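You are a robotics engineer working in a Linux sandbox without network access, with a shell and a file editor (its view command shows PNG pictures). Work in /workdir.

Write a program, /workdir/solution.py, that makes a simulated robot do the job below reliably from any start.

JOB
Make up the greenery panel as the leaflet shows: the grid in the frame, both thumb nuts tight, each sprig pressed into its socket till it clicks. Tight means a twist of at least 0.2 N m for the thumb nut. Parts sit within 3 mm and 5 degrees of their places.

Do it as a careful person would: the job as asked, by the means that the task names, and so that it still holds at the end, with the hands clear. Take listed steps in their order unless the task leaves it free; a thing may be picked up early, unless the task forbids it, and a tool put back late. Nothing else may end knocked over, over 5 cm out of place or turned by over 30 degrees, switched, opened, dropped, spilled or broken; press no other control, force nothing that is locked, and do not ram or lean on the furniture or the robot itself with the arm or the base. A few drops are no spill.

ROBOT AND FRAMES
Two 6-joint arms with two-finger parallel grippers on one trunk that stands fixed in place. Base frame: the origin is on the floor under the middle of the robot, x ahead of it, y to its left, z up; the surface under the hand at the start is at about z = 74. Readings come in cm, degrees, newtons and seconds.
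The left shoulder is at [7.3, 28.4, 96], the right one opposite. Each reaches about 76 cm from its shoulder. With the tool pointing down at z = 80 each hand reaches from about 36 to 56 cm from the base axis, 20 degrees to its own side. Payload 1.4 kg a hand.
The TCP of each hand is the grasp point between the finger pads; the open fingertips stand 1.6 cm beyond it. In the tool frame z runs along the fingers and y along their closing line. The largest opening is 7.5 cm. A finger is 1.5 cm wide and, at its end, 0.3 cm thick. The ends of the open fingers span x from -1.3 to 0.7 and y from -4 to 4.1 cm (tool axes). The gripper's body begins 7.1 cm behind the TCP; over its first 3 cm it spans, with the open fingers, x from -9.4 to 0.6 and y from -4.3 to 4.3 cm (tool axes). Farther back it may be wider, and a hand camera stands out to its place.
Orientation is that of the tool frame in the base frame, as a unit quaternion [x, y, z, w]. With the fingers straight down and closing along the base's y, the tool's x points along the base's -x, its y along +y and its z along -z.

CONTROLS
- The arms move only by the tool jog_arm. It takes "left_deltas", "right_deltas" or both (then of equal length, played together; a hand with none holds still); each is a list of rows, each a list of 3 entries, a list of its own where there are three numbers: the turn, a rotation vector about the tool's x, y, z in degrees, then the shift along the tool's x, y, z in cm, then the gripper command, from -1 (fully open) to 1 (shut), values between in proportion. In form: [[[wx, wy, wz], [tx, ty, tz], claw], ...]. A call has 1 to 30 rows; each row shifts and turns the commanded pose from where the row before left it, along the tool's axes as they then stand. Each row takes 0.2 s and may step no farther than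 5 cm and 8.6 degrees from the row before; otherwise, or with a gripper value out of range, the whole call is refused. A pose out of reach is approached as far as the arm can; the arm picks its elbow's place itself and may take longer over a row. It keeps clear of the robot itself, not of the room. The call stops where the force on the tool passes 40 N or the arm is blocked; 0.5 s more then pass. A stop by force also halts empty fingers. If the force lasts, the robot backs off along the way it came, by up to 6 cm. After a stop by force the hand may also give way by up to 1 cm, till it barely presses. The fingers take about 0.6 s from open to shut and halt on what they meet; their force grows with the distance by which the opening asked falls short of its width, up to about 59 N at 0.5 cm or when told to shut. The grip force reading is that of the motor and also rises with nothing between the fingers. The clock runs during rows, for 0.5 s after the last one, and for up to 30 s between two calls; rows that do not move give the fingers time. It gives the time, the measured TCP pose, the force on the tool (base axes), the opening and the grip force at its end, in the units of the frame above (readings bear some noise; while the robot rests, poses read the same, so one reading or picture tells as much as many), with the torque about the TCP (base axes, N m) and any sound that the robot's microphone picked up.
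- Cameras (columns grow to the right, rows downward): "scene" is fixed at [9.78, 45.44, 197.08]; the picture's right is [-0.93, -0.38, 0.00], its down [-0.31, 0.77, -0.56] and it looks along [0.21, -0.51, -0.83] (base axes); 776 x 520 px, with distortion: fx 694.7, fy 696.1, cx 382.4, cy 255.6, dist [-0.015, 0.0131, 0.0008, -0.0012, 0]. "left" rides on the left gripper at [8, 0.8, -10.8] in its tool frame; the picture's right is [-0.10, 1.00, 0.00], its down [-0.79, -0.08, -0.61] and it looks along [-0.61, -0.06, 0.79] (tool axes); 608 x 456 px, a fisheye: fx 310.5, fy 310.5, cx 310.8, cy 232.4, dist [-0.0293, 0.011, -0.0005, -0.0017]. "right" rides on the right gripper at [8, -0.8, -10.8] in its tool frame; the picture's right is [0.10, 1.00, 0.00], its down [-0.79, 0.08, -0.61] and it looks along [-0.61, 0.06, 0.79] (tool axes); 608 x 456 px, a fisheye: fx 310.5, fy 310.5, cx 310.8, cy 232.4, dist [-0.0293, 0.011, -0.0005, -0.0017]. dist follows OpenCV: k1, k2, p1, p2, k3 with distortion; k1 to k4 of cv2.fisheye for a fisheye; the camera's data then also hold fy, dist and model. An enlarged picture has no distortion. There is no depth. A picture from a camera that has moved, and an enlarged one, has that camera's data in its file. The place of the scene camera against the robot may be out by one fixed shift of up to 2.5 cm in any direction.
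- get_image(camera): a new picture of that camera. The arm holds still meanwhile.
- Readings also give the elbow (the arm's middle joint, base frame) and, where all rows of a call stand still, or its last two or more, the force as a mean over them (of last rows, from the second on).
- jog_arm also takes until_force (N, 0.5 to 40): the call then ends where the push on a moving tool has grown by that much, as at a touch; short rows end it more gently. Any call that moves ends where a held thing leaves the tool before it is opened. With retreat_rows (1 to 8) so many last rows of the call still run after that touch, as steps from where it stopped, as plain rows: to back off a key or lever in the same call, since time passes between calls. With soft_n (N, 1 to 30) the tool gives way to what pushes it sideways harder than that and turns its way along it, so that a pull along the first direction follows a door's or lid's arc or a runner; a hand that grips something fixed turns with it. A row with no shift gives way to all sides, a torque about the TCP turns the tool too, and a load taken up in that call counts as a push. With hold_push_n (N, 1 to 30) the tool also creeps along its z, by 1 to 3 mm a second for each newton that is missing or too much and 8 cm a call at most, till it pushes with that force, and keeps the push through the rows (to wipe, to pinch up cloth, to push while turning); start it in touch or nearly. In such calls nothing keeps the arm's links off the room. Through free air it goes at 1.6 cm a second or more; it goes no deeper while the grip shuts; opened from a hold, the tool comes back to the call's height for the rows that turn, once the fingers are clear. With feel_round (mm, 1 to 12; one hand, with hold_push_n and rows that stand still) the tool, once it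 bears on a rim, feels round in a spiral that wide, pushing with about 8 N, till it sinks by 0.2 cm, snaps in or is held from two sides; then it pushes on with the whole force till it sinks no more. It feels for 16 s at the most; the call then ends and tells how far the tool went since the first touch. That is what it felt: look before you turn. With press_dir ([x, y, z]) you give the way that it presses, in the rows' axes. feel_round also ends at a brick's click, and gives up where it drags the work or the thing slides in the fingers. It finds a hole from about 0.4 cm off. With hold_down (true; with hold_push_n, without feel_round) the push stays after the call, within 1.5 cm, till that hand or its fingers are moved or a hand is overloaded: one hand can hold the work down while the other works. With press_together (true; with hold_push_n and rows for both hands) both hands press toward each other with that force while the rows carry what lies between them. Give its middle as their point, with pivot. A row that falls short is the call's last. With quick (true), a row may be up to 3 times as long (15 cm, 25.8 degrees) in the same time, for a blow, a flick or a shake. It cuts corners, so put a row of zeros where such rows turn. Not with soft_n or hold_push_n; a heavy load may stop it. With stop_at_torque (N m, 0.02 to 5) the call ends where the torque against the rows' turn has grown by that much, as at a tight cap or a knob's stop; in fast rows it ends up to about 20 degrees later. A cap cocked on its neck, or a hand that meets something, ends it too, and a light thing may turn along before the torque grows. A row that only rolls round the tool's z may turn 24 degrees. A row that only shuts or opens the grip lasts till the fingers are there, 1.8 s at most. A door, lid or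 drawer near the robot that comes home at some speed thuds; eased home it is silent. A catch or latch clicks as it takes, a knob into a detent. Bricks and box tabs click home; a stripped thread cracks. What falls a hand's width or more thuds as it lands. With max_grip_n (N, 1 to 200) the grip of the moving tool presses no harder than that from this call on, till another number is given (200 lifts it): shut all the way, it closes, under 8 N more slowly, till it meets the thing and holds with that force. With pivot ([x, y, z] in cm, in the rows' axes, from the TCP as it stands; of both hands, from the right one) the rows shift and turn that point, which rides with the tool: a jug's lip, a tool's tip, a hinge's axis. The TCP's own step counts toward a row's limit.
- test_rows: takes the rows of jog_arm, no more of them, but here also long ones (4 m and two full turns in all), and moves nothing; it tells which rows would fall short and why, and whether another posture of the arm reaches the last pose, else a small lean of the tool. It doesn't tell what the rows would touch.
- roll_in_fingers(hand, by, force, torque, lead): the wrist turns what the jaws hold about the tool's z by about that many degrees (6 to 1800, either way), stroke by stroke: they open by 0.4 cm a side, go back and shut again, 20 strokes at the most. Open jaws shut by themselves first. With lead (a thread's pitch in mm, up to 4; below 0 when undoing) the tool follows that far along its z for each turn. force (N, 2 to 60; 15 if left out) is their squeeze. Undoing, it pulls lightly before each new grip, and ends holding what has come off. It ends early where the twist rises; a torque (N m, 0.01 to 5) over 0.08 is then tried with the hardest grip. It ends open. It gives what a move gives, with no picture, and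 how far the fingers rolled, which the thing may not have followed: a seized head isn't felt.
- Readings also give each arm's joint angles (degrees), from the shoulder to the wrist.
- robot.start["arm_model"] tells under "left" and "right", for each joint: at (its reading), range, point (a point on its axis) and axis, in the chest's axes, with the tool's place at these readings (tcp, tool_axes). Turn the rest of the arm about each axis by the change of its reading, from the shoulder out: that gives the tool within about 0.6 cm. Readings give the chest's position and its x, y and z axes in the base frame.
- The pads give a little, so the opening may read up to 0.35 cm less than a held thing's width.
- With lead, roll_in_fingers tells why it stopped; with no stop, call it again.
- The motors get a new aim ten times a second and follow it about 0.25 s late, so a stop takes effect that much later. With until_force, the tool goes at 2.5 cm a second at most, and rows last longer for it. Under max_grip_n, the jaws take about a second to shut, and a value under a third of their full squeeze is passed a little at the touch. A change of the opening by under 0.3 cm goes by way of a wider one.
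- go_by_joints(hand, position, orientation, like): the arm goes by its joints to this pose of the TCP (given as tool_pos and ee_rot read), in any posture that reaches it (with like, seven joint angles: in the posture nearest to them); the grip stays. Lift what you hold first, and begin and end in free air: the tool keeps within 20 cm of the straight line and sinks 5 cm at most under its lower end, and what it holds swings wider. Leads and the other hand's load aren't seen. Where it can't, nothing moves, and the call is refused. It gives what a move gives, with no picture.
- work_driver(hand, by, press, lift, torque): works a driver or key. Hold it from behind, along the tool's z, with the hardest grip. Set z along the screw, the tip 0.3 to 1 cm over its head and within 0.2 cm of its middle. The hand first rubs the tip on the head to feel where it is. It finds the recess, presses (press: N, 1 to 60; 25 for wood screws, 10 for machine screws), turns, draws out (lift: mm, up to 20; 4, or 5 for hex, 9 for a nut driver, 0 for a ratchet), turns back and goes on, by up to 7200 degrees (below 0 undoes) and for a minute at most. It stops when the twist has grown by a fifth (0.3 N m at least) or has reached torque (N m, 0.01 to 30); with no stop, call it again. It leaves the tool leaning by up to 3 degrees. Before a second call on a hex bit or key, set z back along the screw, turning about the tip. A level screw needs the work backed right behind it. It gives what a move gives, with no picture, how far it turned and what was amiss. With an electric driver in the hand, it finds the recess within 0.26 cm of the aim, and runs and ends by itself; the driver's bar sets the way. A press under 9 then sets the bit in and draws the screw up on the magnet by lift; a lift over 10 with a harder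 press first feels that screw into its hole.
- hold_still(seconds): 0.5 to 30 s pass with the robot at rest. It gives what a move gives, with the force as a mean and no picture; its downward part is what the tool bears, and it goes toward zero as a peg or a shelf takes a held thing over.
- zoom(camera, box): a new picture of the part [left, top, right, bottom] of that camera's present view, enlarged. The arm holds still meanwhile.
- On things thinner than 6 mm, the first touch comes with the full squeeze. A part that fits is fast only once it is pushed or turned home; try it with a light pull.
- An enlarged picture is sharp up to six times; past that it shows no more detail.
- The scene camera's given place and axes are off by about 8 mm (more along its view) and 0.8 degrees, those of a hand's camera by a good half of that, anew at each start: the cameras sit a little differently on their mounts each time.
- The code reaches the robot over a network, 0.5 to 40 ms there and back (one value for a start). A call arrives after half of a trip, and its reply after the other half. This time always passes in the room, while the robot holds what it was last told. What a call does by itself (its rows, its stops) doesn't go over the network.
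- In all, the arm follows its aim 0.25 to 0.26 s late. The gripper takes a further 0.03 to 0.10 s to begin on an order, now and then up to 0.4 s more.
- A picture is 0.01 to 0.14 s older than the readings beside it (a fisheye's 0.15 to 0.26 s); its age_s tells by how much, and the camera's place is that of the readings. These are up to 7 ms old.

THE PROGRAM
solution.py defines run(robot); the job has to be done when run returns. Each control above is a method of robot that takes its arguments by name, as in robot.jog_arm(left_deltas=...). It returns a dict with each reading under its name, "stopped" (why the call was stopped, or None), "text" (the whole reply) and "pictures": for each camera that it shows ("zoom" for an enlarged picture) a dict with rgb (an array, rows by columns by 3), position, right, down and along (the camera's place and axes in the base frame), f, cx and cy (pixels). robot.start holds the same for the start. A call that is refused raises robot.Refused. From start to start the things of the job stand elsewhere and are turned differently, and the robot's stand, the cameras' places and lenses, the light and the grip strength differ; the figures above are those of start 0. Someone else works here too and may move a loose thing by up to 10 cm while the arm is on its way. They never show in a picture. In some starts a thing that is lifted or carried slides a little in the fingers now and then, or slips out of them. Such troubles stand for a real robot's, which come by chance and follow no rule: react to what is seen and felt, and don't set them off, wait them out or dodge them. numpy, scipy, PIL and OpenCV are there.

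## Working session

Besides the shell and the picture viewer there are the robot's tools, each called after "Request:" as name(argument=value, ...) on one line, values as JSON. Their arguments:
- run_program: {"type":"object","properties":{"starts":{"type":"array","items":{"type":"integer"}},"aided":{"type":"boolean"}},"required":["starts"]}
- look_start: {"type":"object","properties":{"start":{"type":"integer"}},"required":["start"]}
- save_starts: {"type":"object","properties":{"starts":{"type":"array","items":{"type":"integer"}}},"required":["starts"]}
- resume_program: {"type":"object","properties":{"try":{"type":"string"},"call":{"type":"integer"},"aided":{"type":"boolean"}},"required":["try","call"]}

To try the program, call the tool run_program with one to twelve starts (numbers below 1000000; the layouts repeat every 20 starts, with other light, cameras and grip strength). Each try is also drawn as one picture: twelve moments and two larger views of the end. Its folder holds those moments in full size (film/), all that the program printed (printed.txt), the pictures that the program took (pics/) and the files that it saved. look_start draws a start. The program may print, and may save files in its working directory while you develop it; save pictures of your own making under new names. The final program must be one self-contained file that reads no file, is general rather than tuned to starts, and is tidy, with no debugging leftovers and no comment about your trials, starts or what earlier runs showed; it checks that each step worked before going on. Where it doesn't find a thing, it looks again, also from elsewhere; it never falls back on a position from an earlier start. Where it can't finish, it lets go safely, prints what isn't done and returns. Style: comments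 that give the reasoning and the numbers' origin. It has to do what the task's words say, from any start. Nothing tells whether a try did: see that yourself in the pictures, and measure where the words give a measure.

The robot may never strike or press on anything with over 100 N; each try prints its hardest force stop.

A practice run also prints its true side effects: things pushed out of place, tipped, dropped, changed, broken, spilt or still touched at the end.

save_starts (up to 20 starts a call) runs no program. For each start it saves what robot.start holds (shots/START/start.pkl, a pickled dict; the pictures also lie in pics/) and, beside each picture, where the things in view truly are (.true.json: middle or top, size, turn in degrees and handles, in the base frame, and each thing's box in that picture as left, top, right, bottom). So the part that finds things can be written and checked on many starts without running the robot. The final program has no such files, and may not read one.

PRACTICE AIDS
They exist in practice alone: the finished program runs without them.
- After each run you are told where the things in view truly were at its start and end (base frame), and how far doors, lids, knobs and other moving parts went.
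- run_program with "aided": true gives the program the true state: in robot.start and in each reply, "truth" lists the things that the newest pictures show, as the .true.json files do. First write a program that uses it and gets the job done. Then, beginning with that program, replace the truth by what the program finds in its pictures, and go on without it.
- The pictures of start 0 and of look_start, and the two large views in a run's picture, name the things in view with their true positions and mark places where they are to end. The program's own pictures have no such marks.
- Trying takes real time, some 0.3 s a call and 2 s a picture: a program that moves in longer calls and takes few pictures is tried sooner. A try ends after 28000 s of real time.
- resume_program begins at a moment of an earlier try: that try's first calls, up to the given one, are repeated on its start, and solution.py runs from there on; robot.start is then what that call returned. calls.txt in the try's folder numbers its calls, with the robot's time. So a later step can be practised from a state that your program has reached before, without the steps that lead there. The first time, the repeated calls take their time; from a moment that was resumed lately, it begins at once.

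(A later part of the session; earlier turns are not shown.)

Request:
run_program(starts=[12,14], aided=true)

```text
start 12: the program ran to its end; ended at 0 s after 14 calls; force stops 0; side effects: none; picture: runs/002_start12/film.png
truly, at the start (base frame, cm): lattice grid middle [41.6, 8.7, 74.9], turned -29.0 degrees; thumb nut middle [35.8, -21.7, 75.0], turned -166.0 degrees; thumb nut middle [41.9, -9.6, 75.0], turned -95.0 degrees; boxwood sprig middle [63.9, -42.7, 76.7], turned -23.0 degrees; purple flower sprig middle [30.0, -21.3, 76.7], turned 2.0 degrees; yellow grass sprig middle [26.0, -39.5, 76.7], turned -128.0 degrees; boxwood sprig middle [44.4, -62.7, 76.7], turned 180.0 degrees; yellow grass sprig middle [51.3, -66.0, 76.7], turned 52.0 degrees; white flower sprig middle [62.8, -33.4, 76.7], turned -171.0 degrees; yellow grass sprig middle [33.0, -63.7, 76.7], turned 94.0 degrees; boxwood sprig middle [33.5, -41.9, 76.7], turned -152.0 degrees; yellow grass sprig middle [28.7, -54.7, 76.7], turned -135.0 degrees; purple flower sprig middle [65.6, -64.1, 76.7], turned -155.0 degrees; boxwood sprig middle [68.0, -55.3, 76.7], turned -139.0 degrees; wall frame middle [49.2, -28.0, 75.3], turned -90.0 degrees; sprig holder middle [45.2, -53.0, 74.8], turned -90.0 degrees
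truly, at the end (base frame, cm): lattice grid middle [41.6, 8.7, 74.9], turned -29.0 degrees; thumb nut middle [35.8, -21.7, 75.0], turned -166.0 degrees; thumb nut middle [41.9, -9.6, 75.0], turned -95.0 degrees; boxwood sprig middle [63.9, -42.7, 76.7], turned -23.0 degrees; purple flower sprig middle [30.0, -21.3, 76.7], turned 2.0 degrees; yellow grass sprig middle [26.0, -39.5, 76.7], turned -128.0 degrees; boxwood sprig middle [44.4, -62.7, 76.7], turned 180.0 degrees; yellow grass sprig middle [51.3, -66.0, 76.7], turned 52.0 degrees; white flower sprig middle [62.8, -33.4, 76.7], turned -171.0 degrees; yellow grass sprig middle [33.0, -63.7, 76.7], turned 94.0 degrees; boxwood sprig middle [33.5, -41.9, 76.7], turned -152.0 degrees; yellow grass sprig middle [28.7, -54.7, 76.7], turned -135.0 degrees; purple flower sprig middle [65.6, -64.1, 76.7], turned -155.0 degrees; boxwood sprig middle [68.0, -55.3, 76.7], turned -139.0 degrees; wall frame middle [49.2, -28.0, 75.3], turned -90.0 degrees; sprig holder middle [45.2, -53.0, 74.8], turned -90.0 degrees
, 154.84]), 'right': array([ 0.8009, -0.5988,  0.    ]), 'down': array([-0.4639, -0.6204, -0.6324]), 'along': array([ 0.3787,  0.5065, -0.7746]), 'f': 4450.9, 'cx': -351.5, 'cy': 1359.5, 'age_s': 0.09}
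(519, 776, 3) {'position': array([  7.59, -86.82, 154.84]), 'right': array([ 0.8009, -0.5988,  0.    ]), 'down': array([-0.4639, -0.6204, -0.6324]), 'along': array([ 0.3787,  0.5065, -0.7746]), 'f': 4817.2, 'cx': -887.6, 'cy': 1127.2, 'age_s': 0.033}
(519, 776, 3) {'position': array([  7.59, -86.82, 154.84]), 'right': array([ 0.8009, -0.5988,  0.    ]), 'down': array([-0.4639, -0.6204, -0.6324]), 'along': array([ 0.3787,  0.5065, -0.7746]), 'f': 4434.0, 'cx': -986.5, 'cy': 1436.3, 'age_s': 0.053}
(519, 776, 3) {'position': array([  7.59, -86.82, 154.84]), 'right': array([ 0.8009, -0.5988,  0.    ]), 'down': array([-0.4639, -0.6204, -0.6324]), 'along': array([ 0.3787,  0.5065, -0.7746]), 'f': 4804.0, 'cx': -605.2, 'cy': 1813.4, 'age_s': 0.063}
(519, 776, 3) {'position': array([  7.59, -86.82, 154.84]), 'right': array([ 0.8009, -0.5988,  0.    ]), 'down': array([-0.4639, -0.6204, -0.6324]), 'along': array([ 0.3787,  0.5065, -0.7746]), 'f': 4131.5, 'cx': 108.9, 'cy': 1483.8, 'age_s': 0.093}
(519, 776, 3) {'position': array([  7.59, -86.82, 154.84]), 'right': array([ 0.8009, -0.5988,  0.    ]), 'down': array([-0.4639, -0.6204, -0.6324]), 'along': array([ 0.3787,  0.5065, -0.7746]), 'f': 4434.0, 'cx': -110.9, 'cy': 1911.8, 'age_s': 0.047}
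(519, 776, 3) {'position': array([  7.59, -86.82, 154.84]), 'right': array([ 0.8009, -0.5988,  0.    ]), 'down': array([-0.4639, -0.6204, -0.6324]), 'along': array([ 0.3787,  0.5065, -0.7746]), 'f': 1817.7, 'cx': 395.4, 'cy': 310.5, 'age_s': 0.057}
(519, 776, 3) {'position': array([  7.59, -86.82, 154.84]), 'right': array([ 0.8009, -0.5988,  0.    ]), 'down': array([-0.4639, -0.6204, -0.6324]), 'along': array([ 0.3787,  0.5065, -0.7746]), 'f': 5419.3, 'cx': 1380.3, 'cy': 314.1, 'age_s': 0.087}
(519, 776, 3) {'position': array([  7.59, -86.82, 154.84]), 'right': array([ 0.8009, -0.5988,  0.    ]), 'down': array([-0.4639, -0.6204, -0.6324]), 'along': array([ 0.3787,  0.5065, -0.7746]), 'f': 4339.0, 'cx': 872.2, 'cy': -277.6, 'age_s': 0.097}
(519, 776, 3) {'position': array([  7.59, -86.82, 154.84]), 'right': array([ 0.8009, -0.5988,  0.    ]), 'down': array([-0.4639, -0.6204, -0.6324]), 'along': array([ 0.3787,  0.5065, -0.7746]), 'f': 3416.1, 'cx': 310.1, 'cy': -667.2, 'age_s': 0.06}
6.11 times; it has an f, cx and cy of its own

start 14: the program ran to its end; ended at 0 s after 14 calls; force stops 0; side effects: none; picture: runs/002_start14/film.png
truly, at the start (base frame, cm): lattice grid middle [46.1, 26.2, 74.9], turned -106.0 degrees; thumb nut middle [30.0, 1.8, 75.0], turned 99.0 degrees; thumb nut middle [34.8, 7.7, 75.0], turned 103.0 degrees; boxwood sprig middle [53.3, -45.2, 76.7], turned -82.0 degrees; purple flower sprig middle [51.7, -26.6, 75.7], turned 117.0 degrees; yellow grass sprig middle [28.2, -22.7, 76.7], turned -20.0 degrees; boxwood sprig middle [61.4, -42.3, 76.7], turned -100.0 degrees; yellow grass sprig middle [44.5, -38.6, 76.7], turned -98.0 degrees; white flower sprig middle [30.8, -44.8, 76.7], turned 70.0 degrees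; yellow grass sprig middle [73.9, -34.4, 76.7], turned -168.0 degrees; boxwood sprig middle [31.7, -36.3, 77.1], turned -90.0 degrees; yellow grass sprig middle [44.4, -44.9, 76.7], turned -97.0 degrees; purple flower sprig middle [38.8, -27.1, 76.7], turned -46.0 degrees; boxwood sprig middle [59.9, -27.2, 76.7], turned -50.0 degrees; purple tier middle [35.7, -55.0, 76.5], turned -90.0 degrees; yellow tier middle [35.7, -70.0, 76.5], turned -90.0 degrees
truly, at the end (base frame, cm): lattice grid middle [46.1, 26.2, 74.9], turned -106.0 degrees; thumb nut middle [30.0, 1.8, 75.0], turned 99.0 degrees; thumb nut middle [34.8, 7.7, 75.0], turned 103.0 degrees; boxwood sprig middle [53.3, -45.2, 76.7], turned -82.0 degrees; purple flower sprig middle [51.7, -26.6, 75.7], turned 117.0 degrees; yellow grass sprig middle [28.2, -22.7, 76.7], turned -20.0 degrees; boxwood sprig middle [61.4, -42.3, 76.7], turned -100.0 degrees; yellow grass sprig middle [44.5, -38.6, 76.7], turned -98.0 degrees; white flower sprig middle [30.8, -44.8, 76.7], turned 70.0 degrees; yellow grass sprig middle [73.9, -34.4, 76.7], turned -168.0 degrees; boxwood sprig middle [31.7, -36.3, 77.1], turned -90.0 degrees; yellow grass sprig middle [44.4, -44.9, 76.7], turned -97.0 degrees; purple flower sprig middle [38.8, -27.1, 76.7], turned -46.0 degrees; boxwood sprig middle [59.9, -27.2, 76.7], turned -50.0 degrees; purple tier middle [35.7, -55.0, 76.5], turned -90.0 degrees; yellow tier middle [35.7, -70.0, 76.5], turned -90.0 degrees
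7.18, 113.48]), 'right': array([-0.8687, -0.4953,  0.    ]), 'down': array([-0.1527,  0.2678, -0.9513]), 'along': array([ 0.4711, -0.8264, -0.3083]), 'f': 3614.3, 'cx': 556.4, 'cy': 340.8, 'age_s': 0.112}
(519, 776, 3) {'position': array([  7.81,  77.18, 113.48]), 'right': array([-0.8687, -0.4953,  0.    ]), 'down': array([-0.1527,  0.2678, -0.9513]), 'along': array([ 0.4711, -0.8264, -0.3083]), 'f': 1765.1, 'cx': 565.3, 'cy': -161.6, 'age_s': 0.122}
(519, 776, 3) {'position': array([  7.81,  77.18, 113.48]), 'right': array([-0.8687, -0.4953,  0.    ]), 'down': array([-0.1527,  0.2678, -0.9513]), 'along': array([ 0.4711, -0.8264, -0.3083]), 'f': 3608.3, 'cx': 1153.8, 'cy': -748.6, 'age_s': 0.119}
(519, 776, 3) {'position': array([  7.81,  77.18, 113.48]), 'right': array([-0.8687, -0.4953,  0.    ]), 'down': array([-0.1527,  0.2678, -0.9513]), 'along': array([ 0.4711, -0.8264, -0.3083]), 'f': 4511.4, 'cx': 435.7, 'cy': -579.2, 'age_s': 0.129}
(519, 776, 3) {'position': array([  7.81,  77.18, 113.48]), 'right': array([-0.8687, -0.4953,  0.    ]), 'down': array([-0.1527,  0.2678, -0.9513]), 'along': array([ 0.4711, -0.8264, -0.3083]), 'f': 2448.1, 'cx': 219.7, 'cy': 103.4, 'age_s': 0.126}
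(519, 776, 3) {'position': array([  7.81,  77.18, 113.48]), 'right': array([-0.8687, -0.4953,  0.    ]), 'down': array([-0.1527,  0.2678, -0.9513]), 'along': array([ 0.4711, -0.8264, -0.3083]), 'f': 9032.1, 'cx': 158.8, 'cy': -511.0, 'age_s': 0.136}
(519, 776, 3) {'position': array([  7.81,  77.18, 113.48]), 'right': array([-0.8687, -0.4953,  0.    ]), 'down': array([-0.1527,  0.2678, -0.9513]), 'along': array([ 0.4711, -0.8264, -0.3083]), 'f': 5372.4, 'cx': -678.2, 'cy': -508.3, 'age_s': 0.123}
(519, 776, 3) {'position': array([  7.81,  77.18, 113.48]), 'right': array([-0.8687, -0.4953,  0.    ]), 'down': array([-0.1527,  0.2678, -0.9513]), 'along': array([ 0.4711, -0.8264, -0.3083]), 'f': 6550.3, 'cx': -1764.1, 'cy': 53.7, 'age_s': 0.11}
(519, 776, 3) {'position': array([  7.81,  77.18, 113.48]), 'right': array([-0.8687, -0.4953,  0.    ]), 'down': array([-0.1527,  0.2678, -0.9513]), 'along': array([ 0.4711, -0.8264, -0.3083]), 'f': 5156.6, 'cx': -858.3, 'cy': 338.8, 'age_s': 0.13}
(519, 776, 3) {'position': array([  7.81,  77.18, 113.48]), 'right': array([-0.8687, -0.4953,  0.    ]), 'down': array([-0.1527,  0.2678, -0.9513]), 'along': array([ 0.4711, -0.8264, -0.3083]), 'f': 6025.5, 'cx': -112.2, 'cy': 481.4, 'age_s': 0.116}
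8.67 times; it has an f, cx and cy of its own
```

```bash
cd /workdir && ls runs/002_start12 runs/002_start12/pics && head -c 3500 runs/002_start12/printed.txt | tail -c 1300; cat runs/002_start12/calls.txt | head -3; cat > dev/mont.py <<'E'
import sys,cv2,numpy as np
def mont(files,out,cols=2,w=776,gain=1.0,label=True):
    ims=[]
    for f in files:
        im=cv2.imread(f) if isinstance(f,str) else f
        h=int(round(im.shape[0]*w/im.shape[1]))
        im=cv2.resize(im,(w,h),interpolation=cv2.INTER_AREA if w<im.shape[1] else cv2.INTER_CUBIC)
        if gain!=1: im=(255*(im/255.)**(1/gain)).astype(np.uint8)
        if isinstance(f,str) and label: cv2.putText(im,f.split('/')[-1][:-4],(4,14),0,0.45,(0,255,255),1)
        ims.append(im)
    H=max(i.shape[0] for i in ims)
    ims=[np.pad(i,((0,H-i.shape[0]),(0,0),(0,0))) for i in ims]
    while len(ims)%cols: ims.append(np.zeros_like(ims[0]))
    cv2.imwrite(out,np.vstack([np.hstack(ims[i:i+cols]) for i in range(0,len(ims),cols)]))
if __name__=='__main__':
    mont(sys.argv[5:],sys.argv[1],int(sys.argv[2]),int(sys.argv[3]),float(sys.argv[4]))
E
cd runs/002_start12/pics; python3 /workdir/dev/mont.py /workdir/view/a.png 2 776 1.3 001_zoom.png 002_zoom.png 003_zoom.png 004_zoom.png
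```

```text
runs/002_start12:
calls.txt
film
film.png
pics
printed.txt
solution.py

runs/002_start12/pics:
000_left.json
000_left.png
000_right.json
000_right.png
000_scene.json
000_scene.png
001_zoom.json
001_zoom.png
002_zoom.json
002_zoom.png
003_zoom.json
003_zoom.png
004_zoom.json
004_zoom.png
005_zoom.json
005_zoom.png
006_zoom.json
006_zoom.png
007_zoom.json
007_zoom.png
008_zoom.json
008_zoom.png
009_zoom.json
009_zoom.png
010_zoom.json
010_zoom.png
011_zoom.json
011_zoom.png
012_zoom.json
012_zoom.png
013_zoom.json
013_zoom.png
014_zoom.json
014_zoom.png
p_z': [74.0, 75.6]}]
['Refused', 'start']
(519, 776, 3) {'position': array([  7.59, -86.82, 154.84]), 'right': array([ 0.8009, -0.5988,  0.    ]), 'down': array([-0.4639, -0.6204, -0.6324]), 'along': array([ 0.3787,  0.5065, -0.7746]), 'f': 1230.5, 'cx': 143.9, 'cy': 564.7, 'age_s': 0.066}
(519, 776, 3) {'position': array([  7.59, -86.82, 154.84]), 'right': array([ 0.8009, -0.5988,  0.    ]), 'down': array([-0.4639, -0.6204, -0.6324]), 'along': array([ 0.3787,  0.5065, -0.7746]), 'f': 3624.1, 'cx': -392.3, 'cy': 685.0, 'age_s': 0.086}
(519, 776, 3) {'position': array([  7.59, -86.82, 154.84]), 'right': array([ 0.8009, -0.5988,  0.    ]), 'down': array([-0.4639, -0.6204, -0.6324]), 'along': array([ 0.3787,  0.5065, -0.7746]), 'f': 4141.2, 'cx': -150.9, 'cy': 1004.5, 'age_s': 0.05}
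(519, 776, 3) {'position': array([  7.59, -86.82, 154.84]), 'right': array([ 0.8009, -0.5988,  0.    ]), 'down': array([-0.4639, -0.6204, -0.6324]), 'along': array([ 0.3787,  0.5065, -0.7746]), 'f': 4456.5, 'cx': 167.0, 'cy': 1280.1, 'age_s': 0.06}
(519, 776, 3) {'position': array([  7.59, -86.82, 154.84]), 'right': array([ 0.8009, -0.5988,  0.    ]), 'down': array([-0.4639, -0.6204, -0.6324]), 'along': array([ 0.3787,  0.5065, -0.7746]), 'f': 4450.9, 'cx': -351.5, 'cy': 1359.5, 'age_s': 0.09}
(519, 776,1 0.0 s zoom
2 0.1 s zoom
3 0.1 s zoom
```

View /workdir/view/a.png

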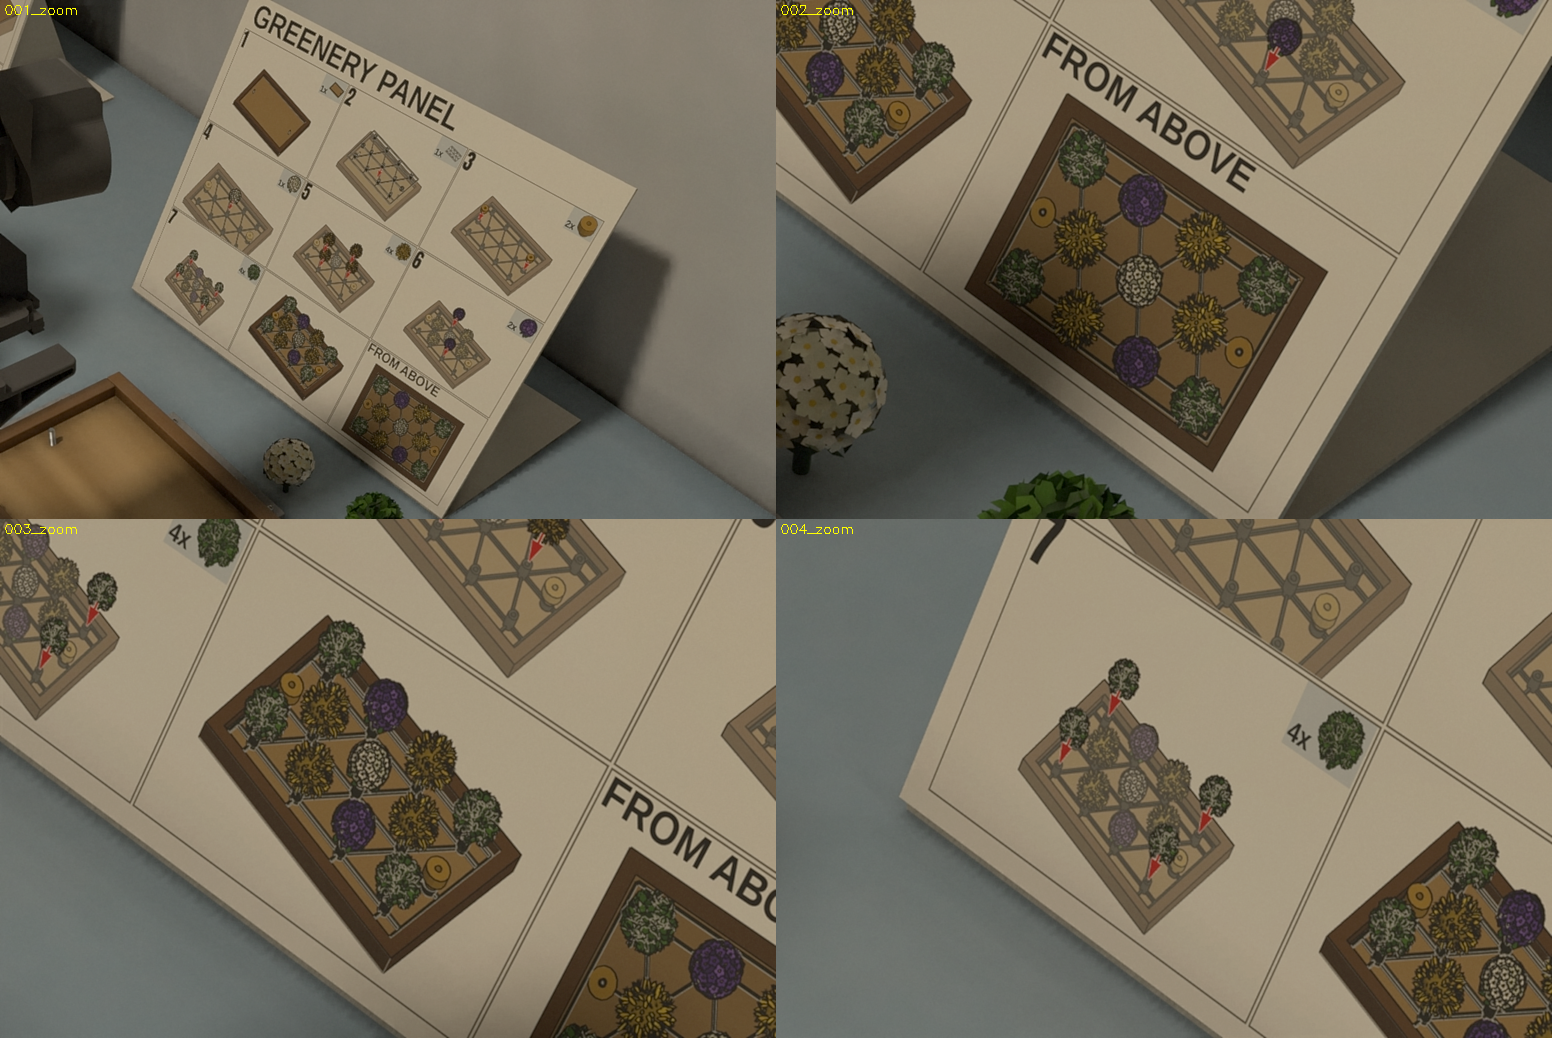

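```bash
cd /workdir/runs/002_start14/pics; python3 /workdir/dev/mont.py /workdir/view/a.png 2 776 1.5 006_zoom.png 007_zoom.png 008_zoom.png 009_zoom.png;  python3 /workdir/dev/mont.py /workdir/view/b.png 2 776 1.5 010_zoom.png 011_zoom.png 012_zoom.png 013_zoom.png 014_zoom.png ../../002_start12/pics/011_zoom.png
```

```text
(no output)
```

View /workdir/view/a.png

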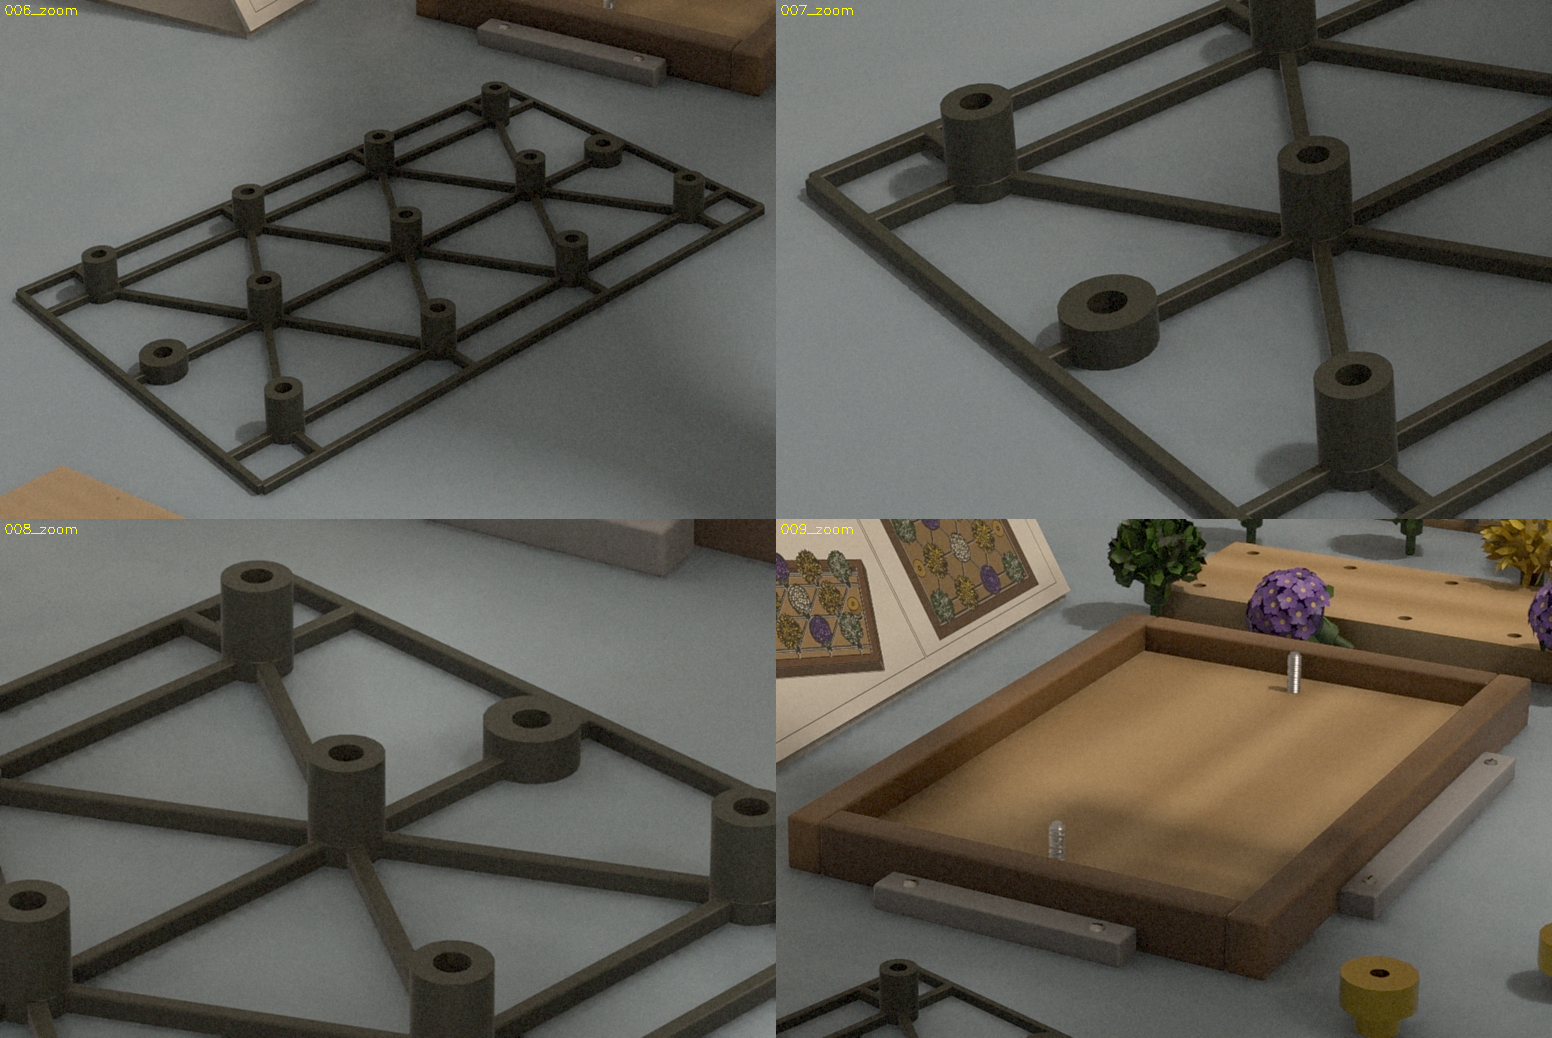

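View /workdir/view/b.png

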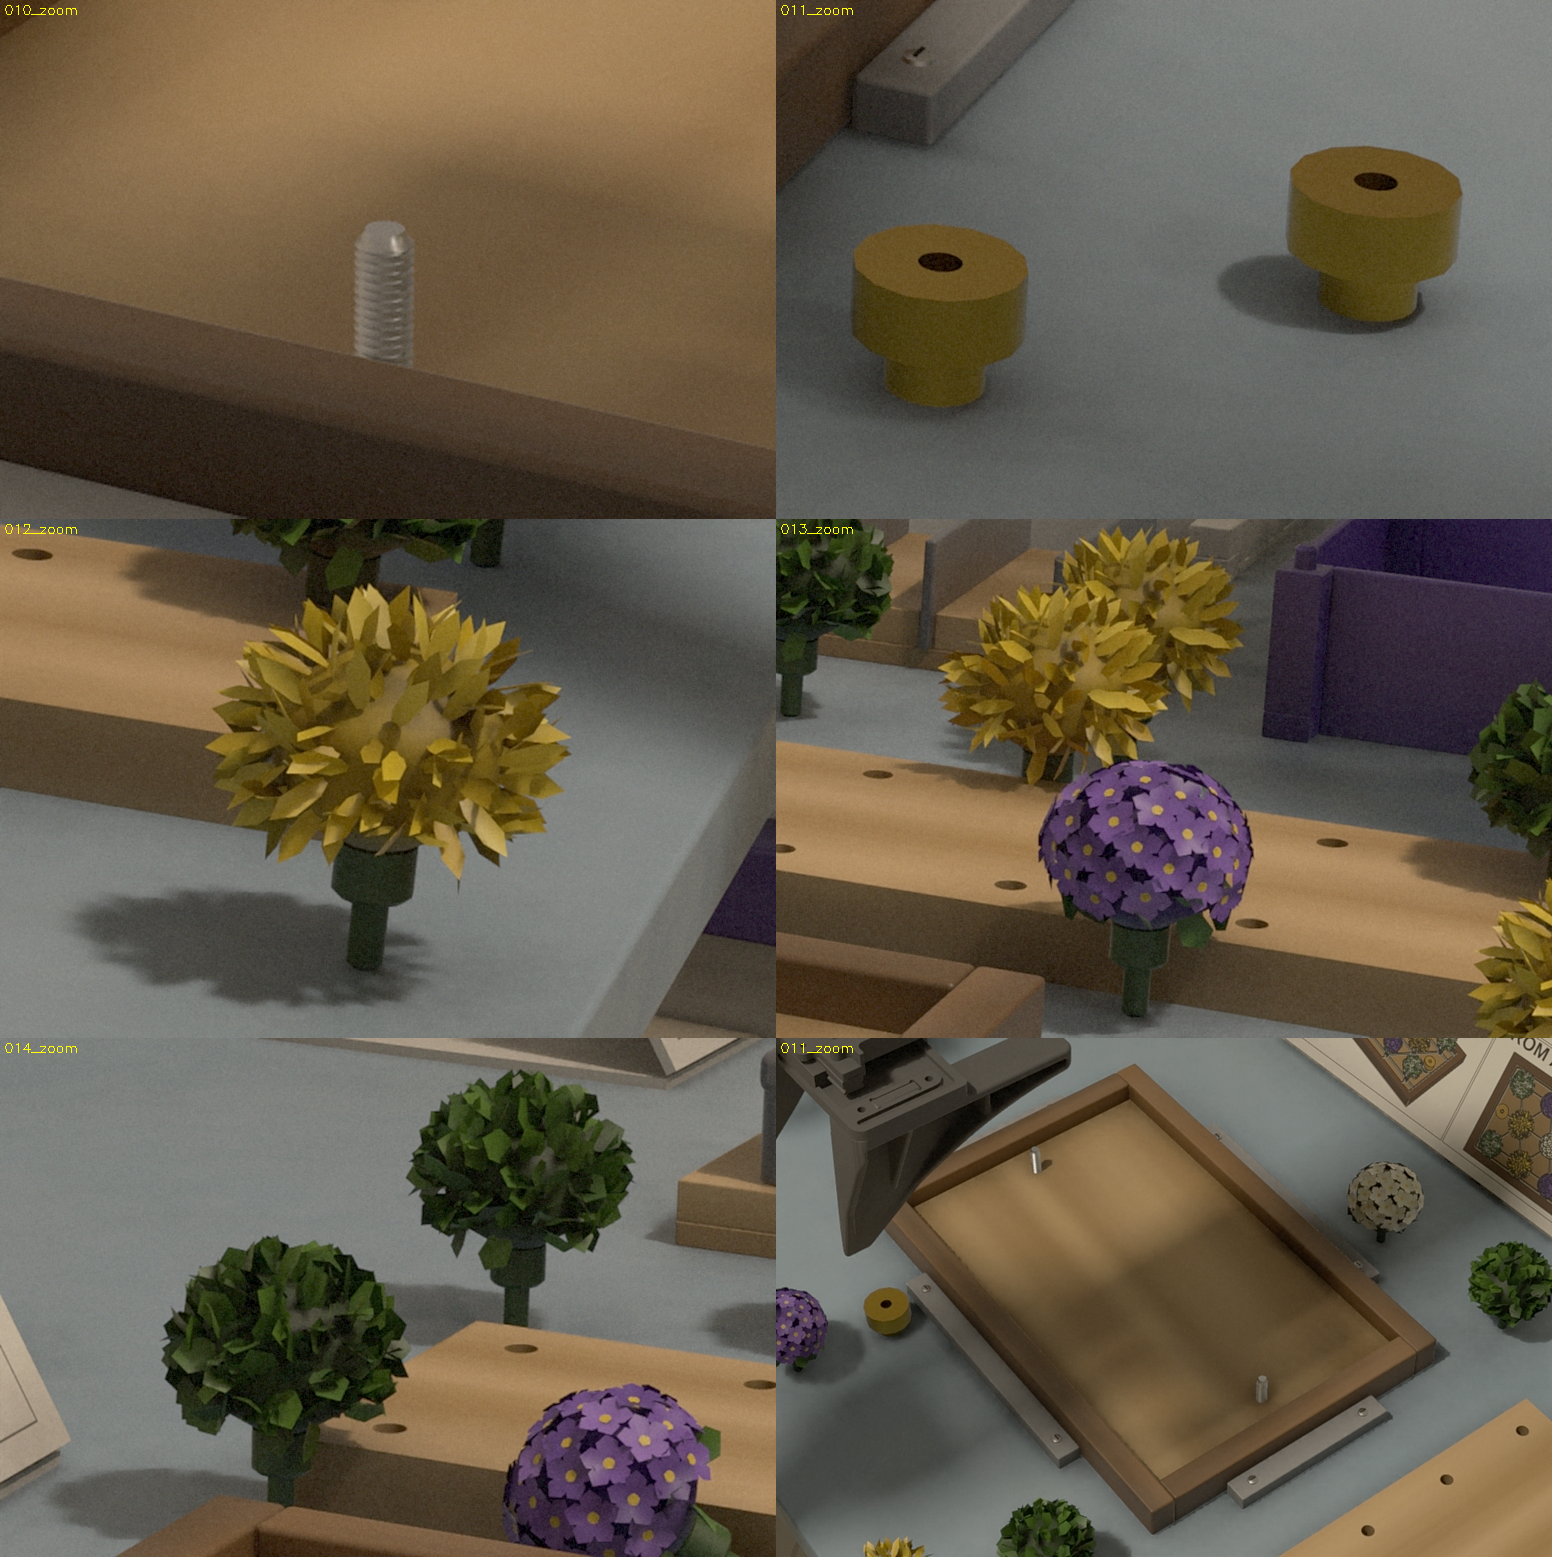

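```bash
cd /workdir && cat > solution.py <<'E'
import numpy as np, json, time, os
def run(robot):
    print(os.getcwd(), os.cpu_count())
    def j(rows,**k):
        t=time.time()
        r=robot.jog_arm(right_deltas=rows,**k)
        print(rows[0],len(rows),r['time_s'],r['right_tool_pos'],r['right_ee_rot'],r['right_wrist_force'],r['right_moment'],r['right_joint angles'],list(r['pictures']),round(time.time()-t,2))
        return r
    Z=[0,0,0]
    r=j([[Z,Z,-1]])
    print(r['text'], list(r))
    for i in range(2): j([[Z,Z,-1]])
    j([[Z,[-2,0,2],-1]]*6)
    for i in range(2): j([[Z,Z,-1]])
    for ax in range(3):
        for s in (1,-1):
            for i in range(7):
                d=[0,0,0]; d[ax]=0.15*s
                j([[Z,d,-1]])
    for ax in range(3):
        for s in (1,-1):
            for i in range(3):
                d=[0,0,0]; d[ax]=1.0*s
                j([[d,Z,-1]])
    r=j([[Z,Z,-1]]*3); print(r['text'])
    t=time.time(); r=robot.get_image(camera='right'); print(time.time()-t, r['text'], list(r))
    t=time.time(); r=robot.zoom(camera='right',box=[200,150,400,300]); print(time.time()-t, r['text'], list(r), r['pictures']['zoom']['rgb'].shape,{k:v for k,v in r['pictures']['zoom'].items() if k!='rgb'})
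    t=time.time(); r=robot.zoom(camera='right',box=[0,0,608,456]); print(time.time()-t, r['text'], list(r), r['pictures']['zoom']['rgb'].shape,{k:v for k,v in r['pictures']['zoom'].items() if k!='rgb'})
    t=time.time(); r=robot.zoom(camera='right',box=[100,50,200,250]); print(time.time()-t, r['text'], list(r), r['pictures']['zoom']['rgb'].shape,{k:v for k,v in r['pictures']['zoom'].items() if k!='rgb'})
    r=j([[Z,Z,1]]); print(r['text'], 'truth' in r, len(r.get('truth',[])))
    r=robot.zoom(camera='right',box=[210,150,410,300])
    r=robot.test_rows(right_deltas=[[Z,[-40,0,0],-1]]); print(r['text'], list(r))
E
```

```text
(no output)
```

Request:
run_program(starts=[32], aided=true)

```text
start 32: the program ran to its end; ended at 51 s after 74 calls; force stops 0; side effects: none; picture: runs/003_start32/film.png
truly, at the start (base frame, cm): lattice grid middle [41.6, 8.7, 74.9], turned -29.0 degrees; thumb nut middle [35.8, -21.7, 75.0], turned -166.0 degrees; thumb nut middle [41.9, -9.6, 75.0], turned -95.0 degrees; boxwood sprig middle [63.9, -42.7, 76.7], turned -23.0 degrees; purple flower sprig middle [30.0, -21.3, 76.7], turned 2.0 degrees; yellow grass sprig middle [26.0, -39.5, 76.7], turned -128.0 degrees; boxwood sprig middle [44.4, -62.7, 76.7], turned 180.0 degrees; yellow grass sprig middle [51.3, -66.0, 76.7], turned 52.0 degrees; white flower sprig middle [62.8, -33.4, 76.7], turned -171.0 degrees; yellow grass sprig middle [33.0, -63.7, 76.7], turned 94.0 degrees; boxwood sprig middle [33.5, -41.9, 76.7], turned -152.0 degrees; yellow grass sprig middle [28.7, -54.7, 76.7], turned -135.0 degrees; purple flower sprig middle [65.6, -64.1, 76.7], turned -155.0 degrees; boxwood sprig middle [68.0, -55.3, 76.7], turned -139.0 degrees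; wall frame middle [49.2, -28.0, 75.3], turned -90.0 degrees; brown box lid flap middle [42.2, 25.0, 74.1], turned to 0.0 degrees (shut 90.0, open 0.0)
truly, at the end (base frame, cm): lattice grid middle [41.6, 8.7, 74.9], turned -29.0 degrees; thumb nut middle [35.8, -21.7, 75.0], turned -166.0 degrees; thumb nut middle [41.9, -9.6, 75.0], turned -95.0 degrees; boxwood sprig middle [63.9, -42.7, 76.7], turned -23.0 degrees; purple flower sprig middle [30.0, -21.3, 76.7], turned 2.0 degrees; yellow grass sprig middle [26.0, -39.5, 76.7], turned -128.0 degrees; boxwood sprig middle [44.4, -62.7, 76.7], turned 180.0 degrees; yellow grass sprig middle [51.3, -66.0, 76.7], turned 52.0 degrees; white flower sprig middle [62.8, -33.4, 76.7], turned -171.0 degrees; yellow grass sprig middle [33.0, -63.7, 76.7], turned 94.0 degrees; boxwood sprig middle [33.5, -41.9, 76.7], turned -152.0 degrees; yellow grass sprig middle [28.7, -54.7, 76.7], turned -135.0 degrees; purple flower sprig middle [65.6, -64.1, 76.7], turned -155.0 degrees; boxwood sprig middle [68.0, -55.3, 76.7], turned -139.0 degrees; wall frame middle [49.2, -28.0, 75.3], turned -90.0 degrees; sprig holder middle [45.2, -53.0, 74.8], turned -90.0 degrees
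truly, parts that move: brown box lid flap turns from 90 (shut) to 0 (open) degrees: 0 at the start, 0 to 0 on the way, 0 at the end
 taken ['stopped', 'text', 'taken', 'truth', 'pictures']
0.9179227352142334 2.84 times; it has an f, cx and cy of its own ['stopped', 'text', '2.84 times; it has an f, cx and cy of its own', 'truth', 'pictures'] (608, 608, 3) {'position': array([ 30.62, -29.96, 101.  ]), 'right': array([-0.0953,  0.9954,  0.0022]), 'down': array([0.7824, 0.0736, 0.6184]), 'along': array([ 0.6154,  0.0607, -0.7859]), 'f': 882.5, 'cx': 339.3, 'cy': 327.2, 'age_s': 0.17}
0.9012384414672852 0.46 times; it has an f, cx and cy of its own ['stopped', 'text', '0.46 times; it has an f, cx and cy of its own', 'truth', 'pictures'] (608, 608, 3) {'position': array([ 30.62, -29.96, 101.  ]), 'right': array([-0.0953,  0.9954,  0.0022]), 'down': array([0.7824, 0.0736, 0.6184]), 'along': array([ 0.6154,  0.0607, -0.7859]), 'f': 141.7, 'cx': 303.8, 'cy': 303.8, 'age_s': 0.19}
0.7889628410339355 2.13 times; it has an f, cx and cy of its own ['stopped', 'text', '2.13 times; it has an f, cx and cy of its own', 'truth', 'pictures'] (608, 608, 3) {'position': array([ 30.62, -29.96, 101.  ]), 'right': array([-0.0953,  0.9954,  0.0022]), 'down': array([0.7824, 0.0736, 0.6184]), 'along': array([ 0.6154,  0.0607, -0.7859]), 'f': 662.8, 'cx': 753.2, 'cy': 562.5, 'age_s': 0.177}
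[[0, 0, 0], [0, 0, 0], 1] 1 51.1 [38.74, -29.25, 90.3] [0.0, 1.0, 0.001, 0.004] [-1.7, -0.3, -0.1] [-0.01, 0.0, -0.05] [1.1, 23.2, 0.0, 94.0, 62.3, 89.9, 1.1] [] 0.6
time_s: 51.1
left_tool_pos: [27.36, -1.19, 95.8]
left_ee_rot: [0.003, 1.0, -0.001, 0.003]
left_wrist_force: [-0.6, -0.3, -0.1]
left_mean force: [0.12, -0.03, 0.09]
left_moment: [0.01, -0.03, 0.01]
left_finger_gap: 7.5
left_grasp_force: 0.2
left_joint angles: [50.5, 29.9, 0.0, 71.8, 78.1, 90.1, 50.2]
left_elbow: [15.62, 18.3, 118.9]
right_tool_pos: [38.74, -29.25, 90.3]
right_ee_rot: [0.0, 1.0, 0.001, 0.004]
right_wrist_force: [-1.7, -0.3, -0.1]
right_mean force: [-1.69, -0.02, -0.06]
right_moment: [-0.01, 0.0, -0.05]
right_finger_gap: 0.0
right_grasp_force: 38.4
right_joint angles: [1.1, 23.2, 0.0, 94.0, 62.3, 89.9, 1.1]
right_elbow: [18.42, -29.8, 120.3]
right joints allow a turn about the tool's z of: [120.0, -120.0]
chest position: [-0.01, 0.01, 96.0]
chest axes: [[1.0, 0.0, 0.0], [0.0, 1.0, 0.0], [0.0, 0.0, 1.0]] True 16
right hand would fall short: row 1 (row 1: joint 4 at its end (1 is at the shoulder); short by 27.1 cm and 0.0 degrees; no clear posture reaches the last pose from here) ['stopped', 'text', 'right hand would fall short', 'truth', 'pictures']
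```

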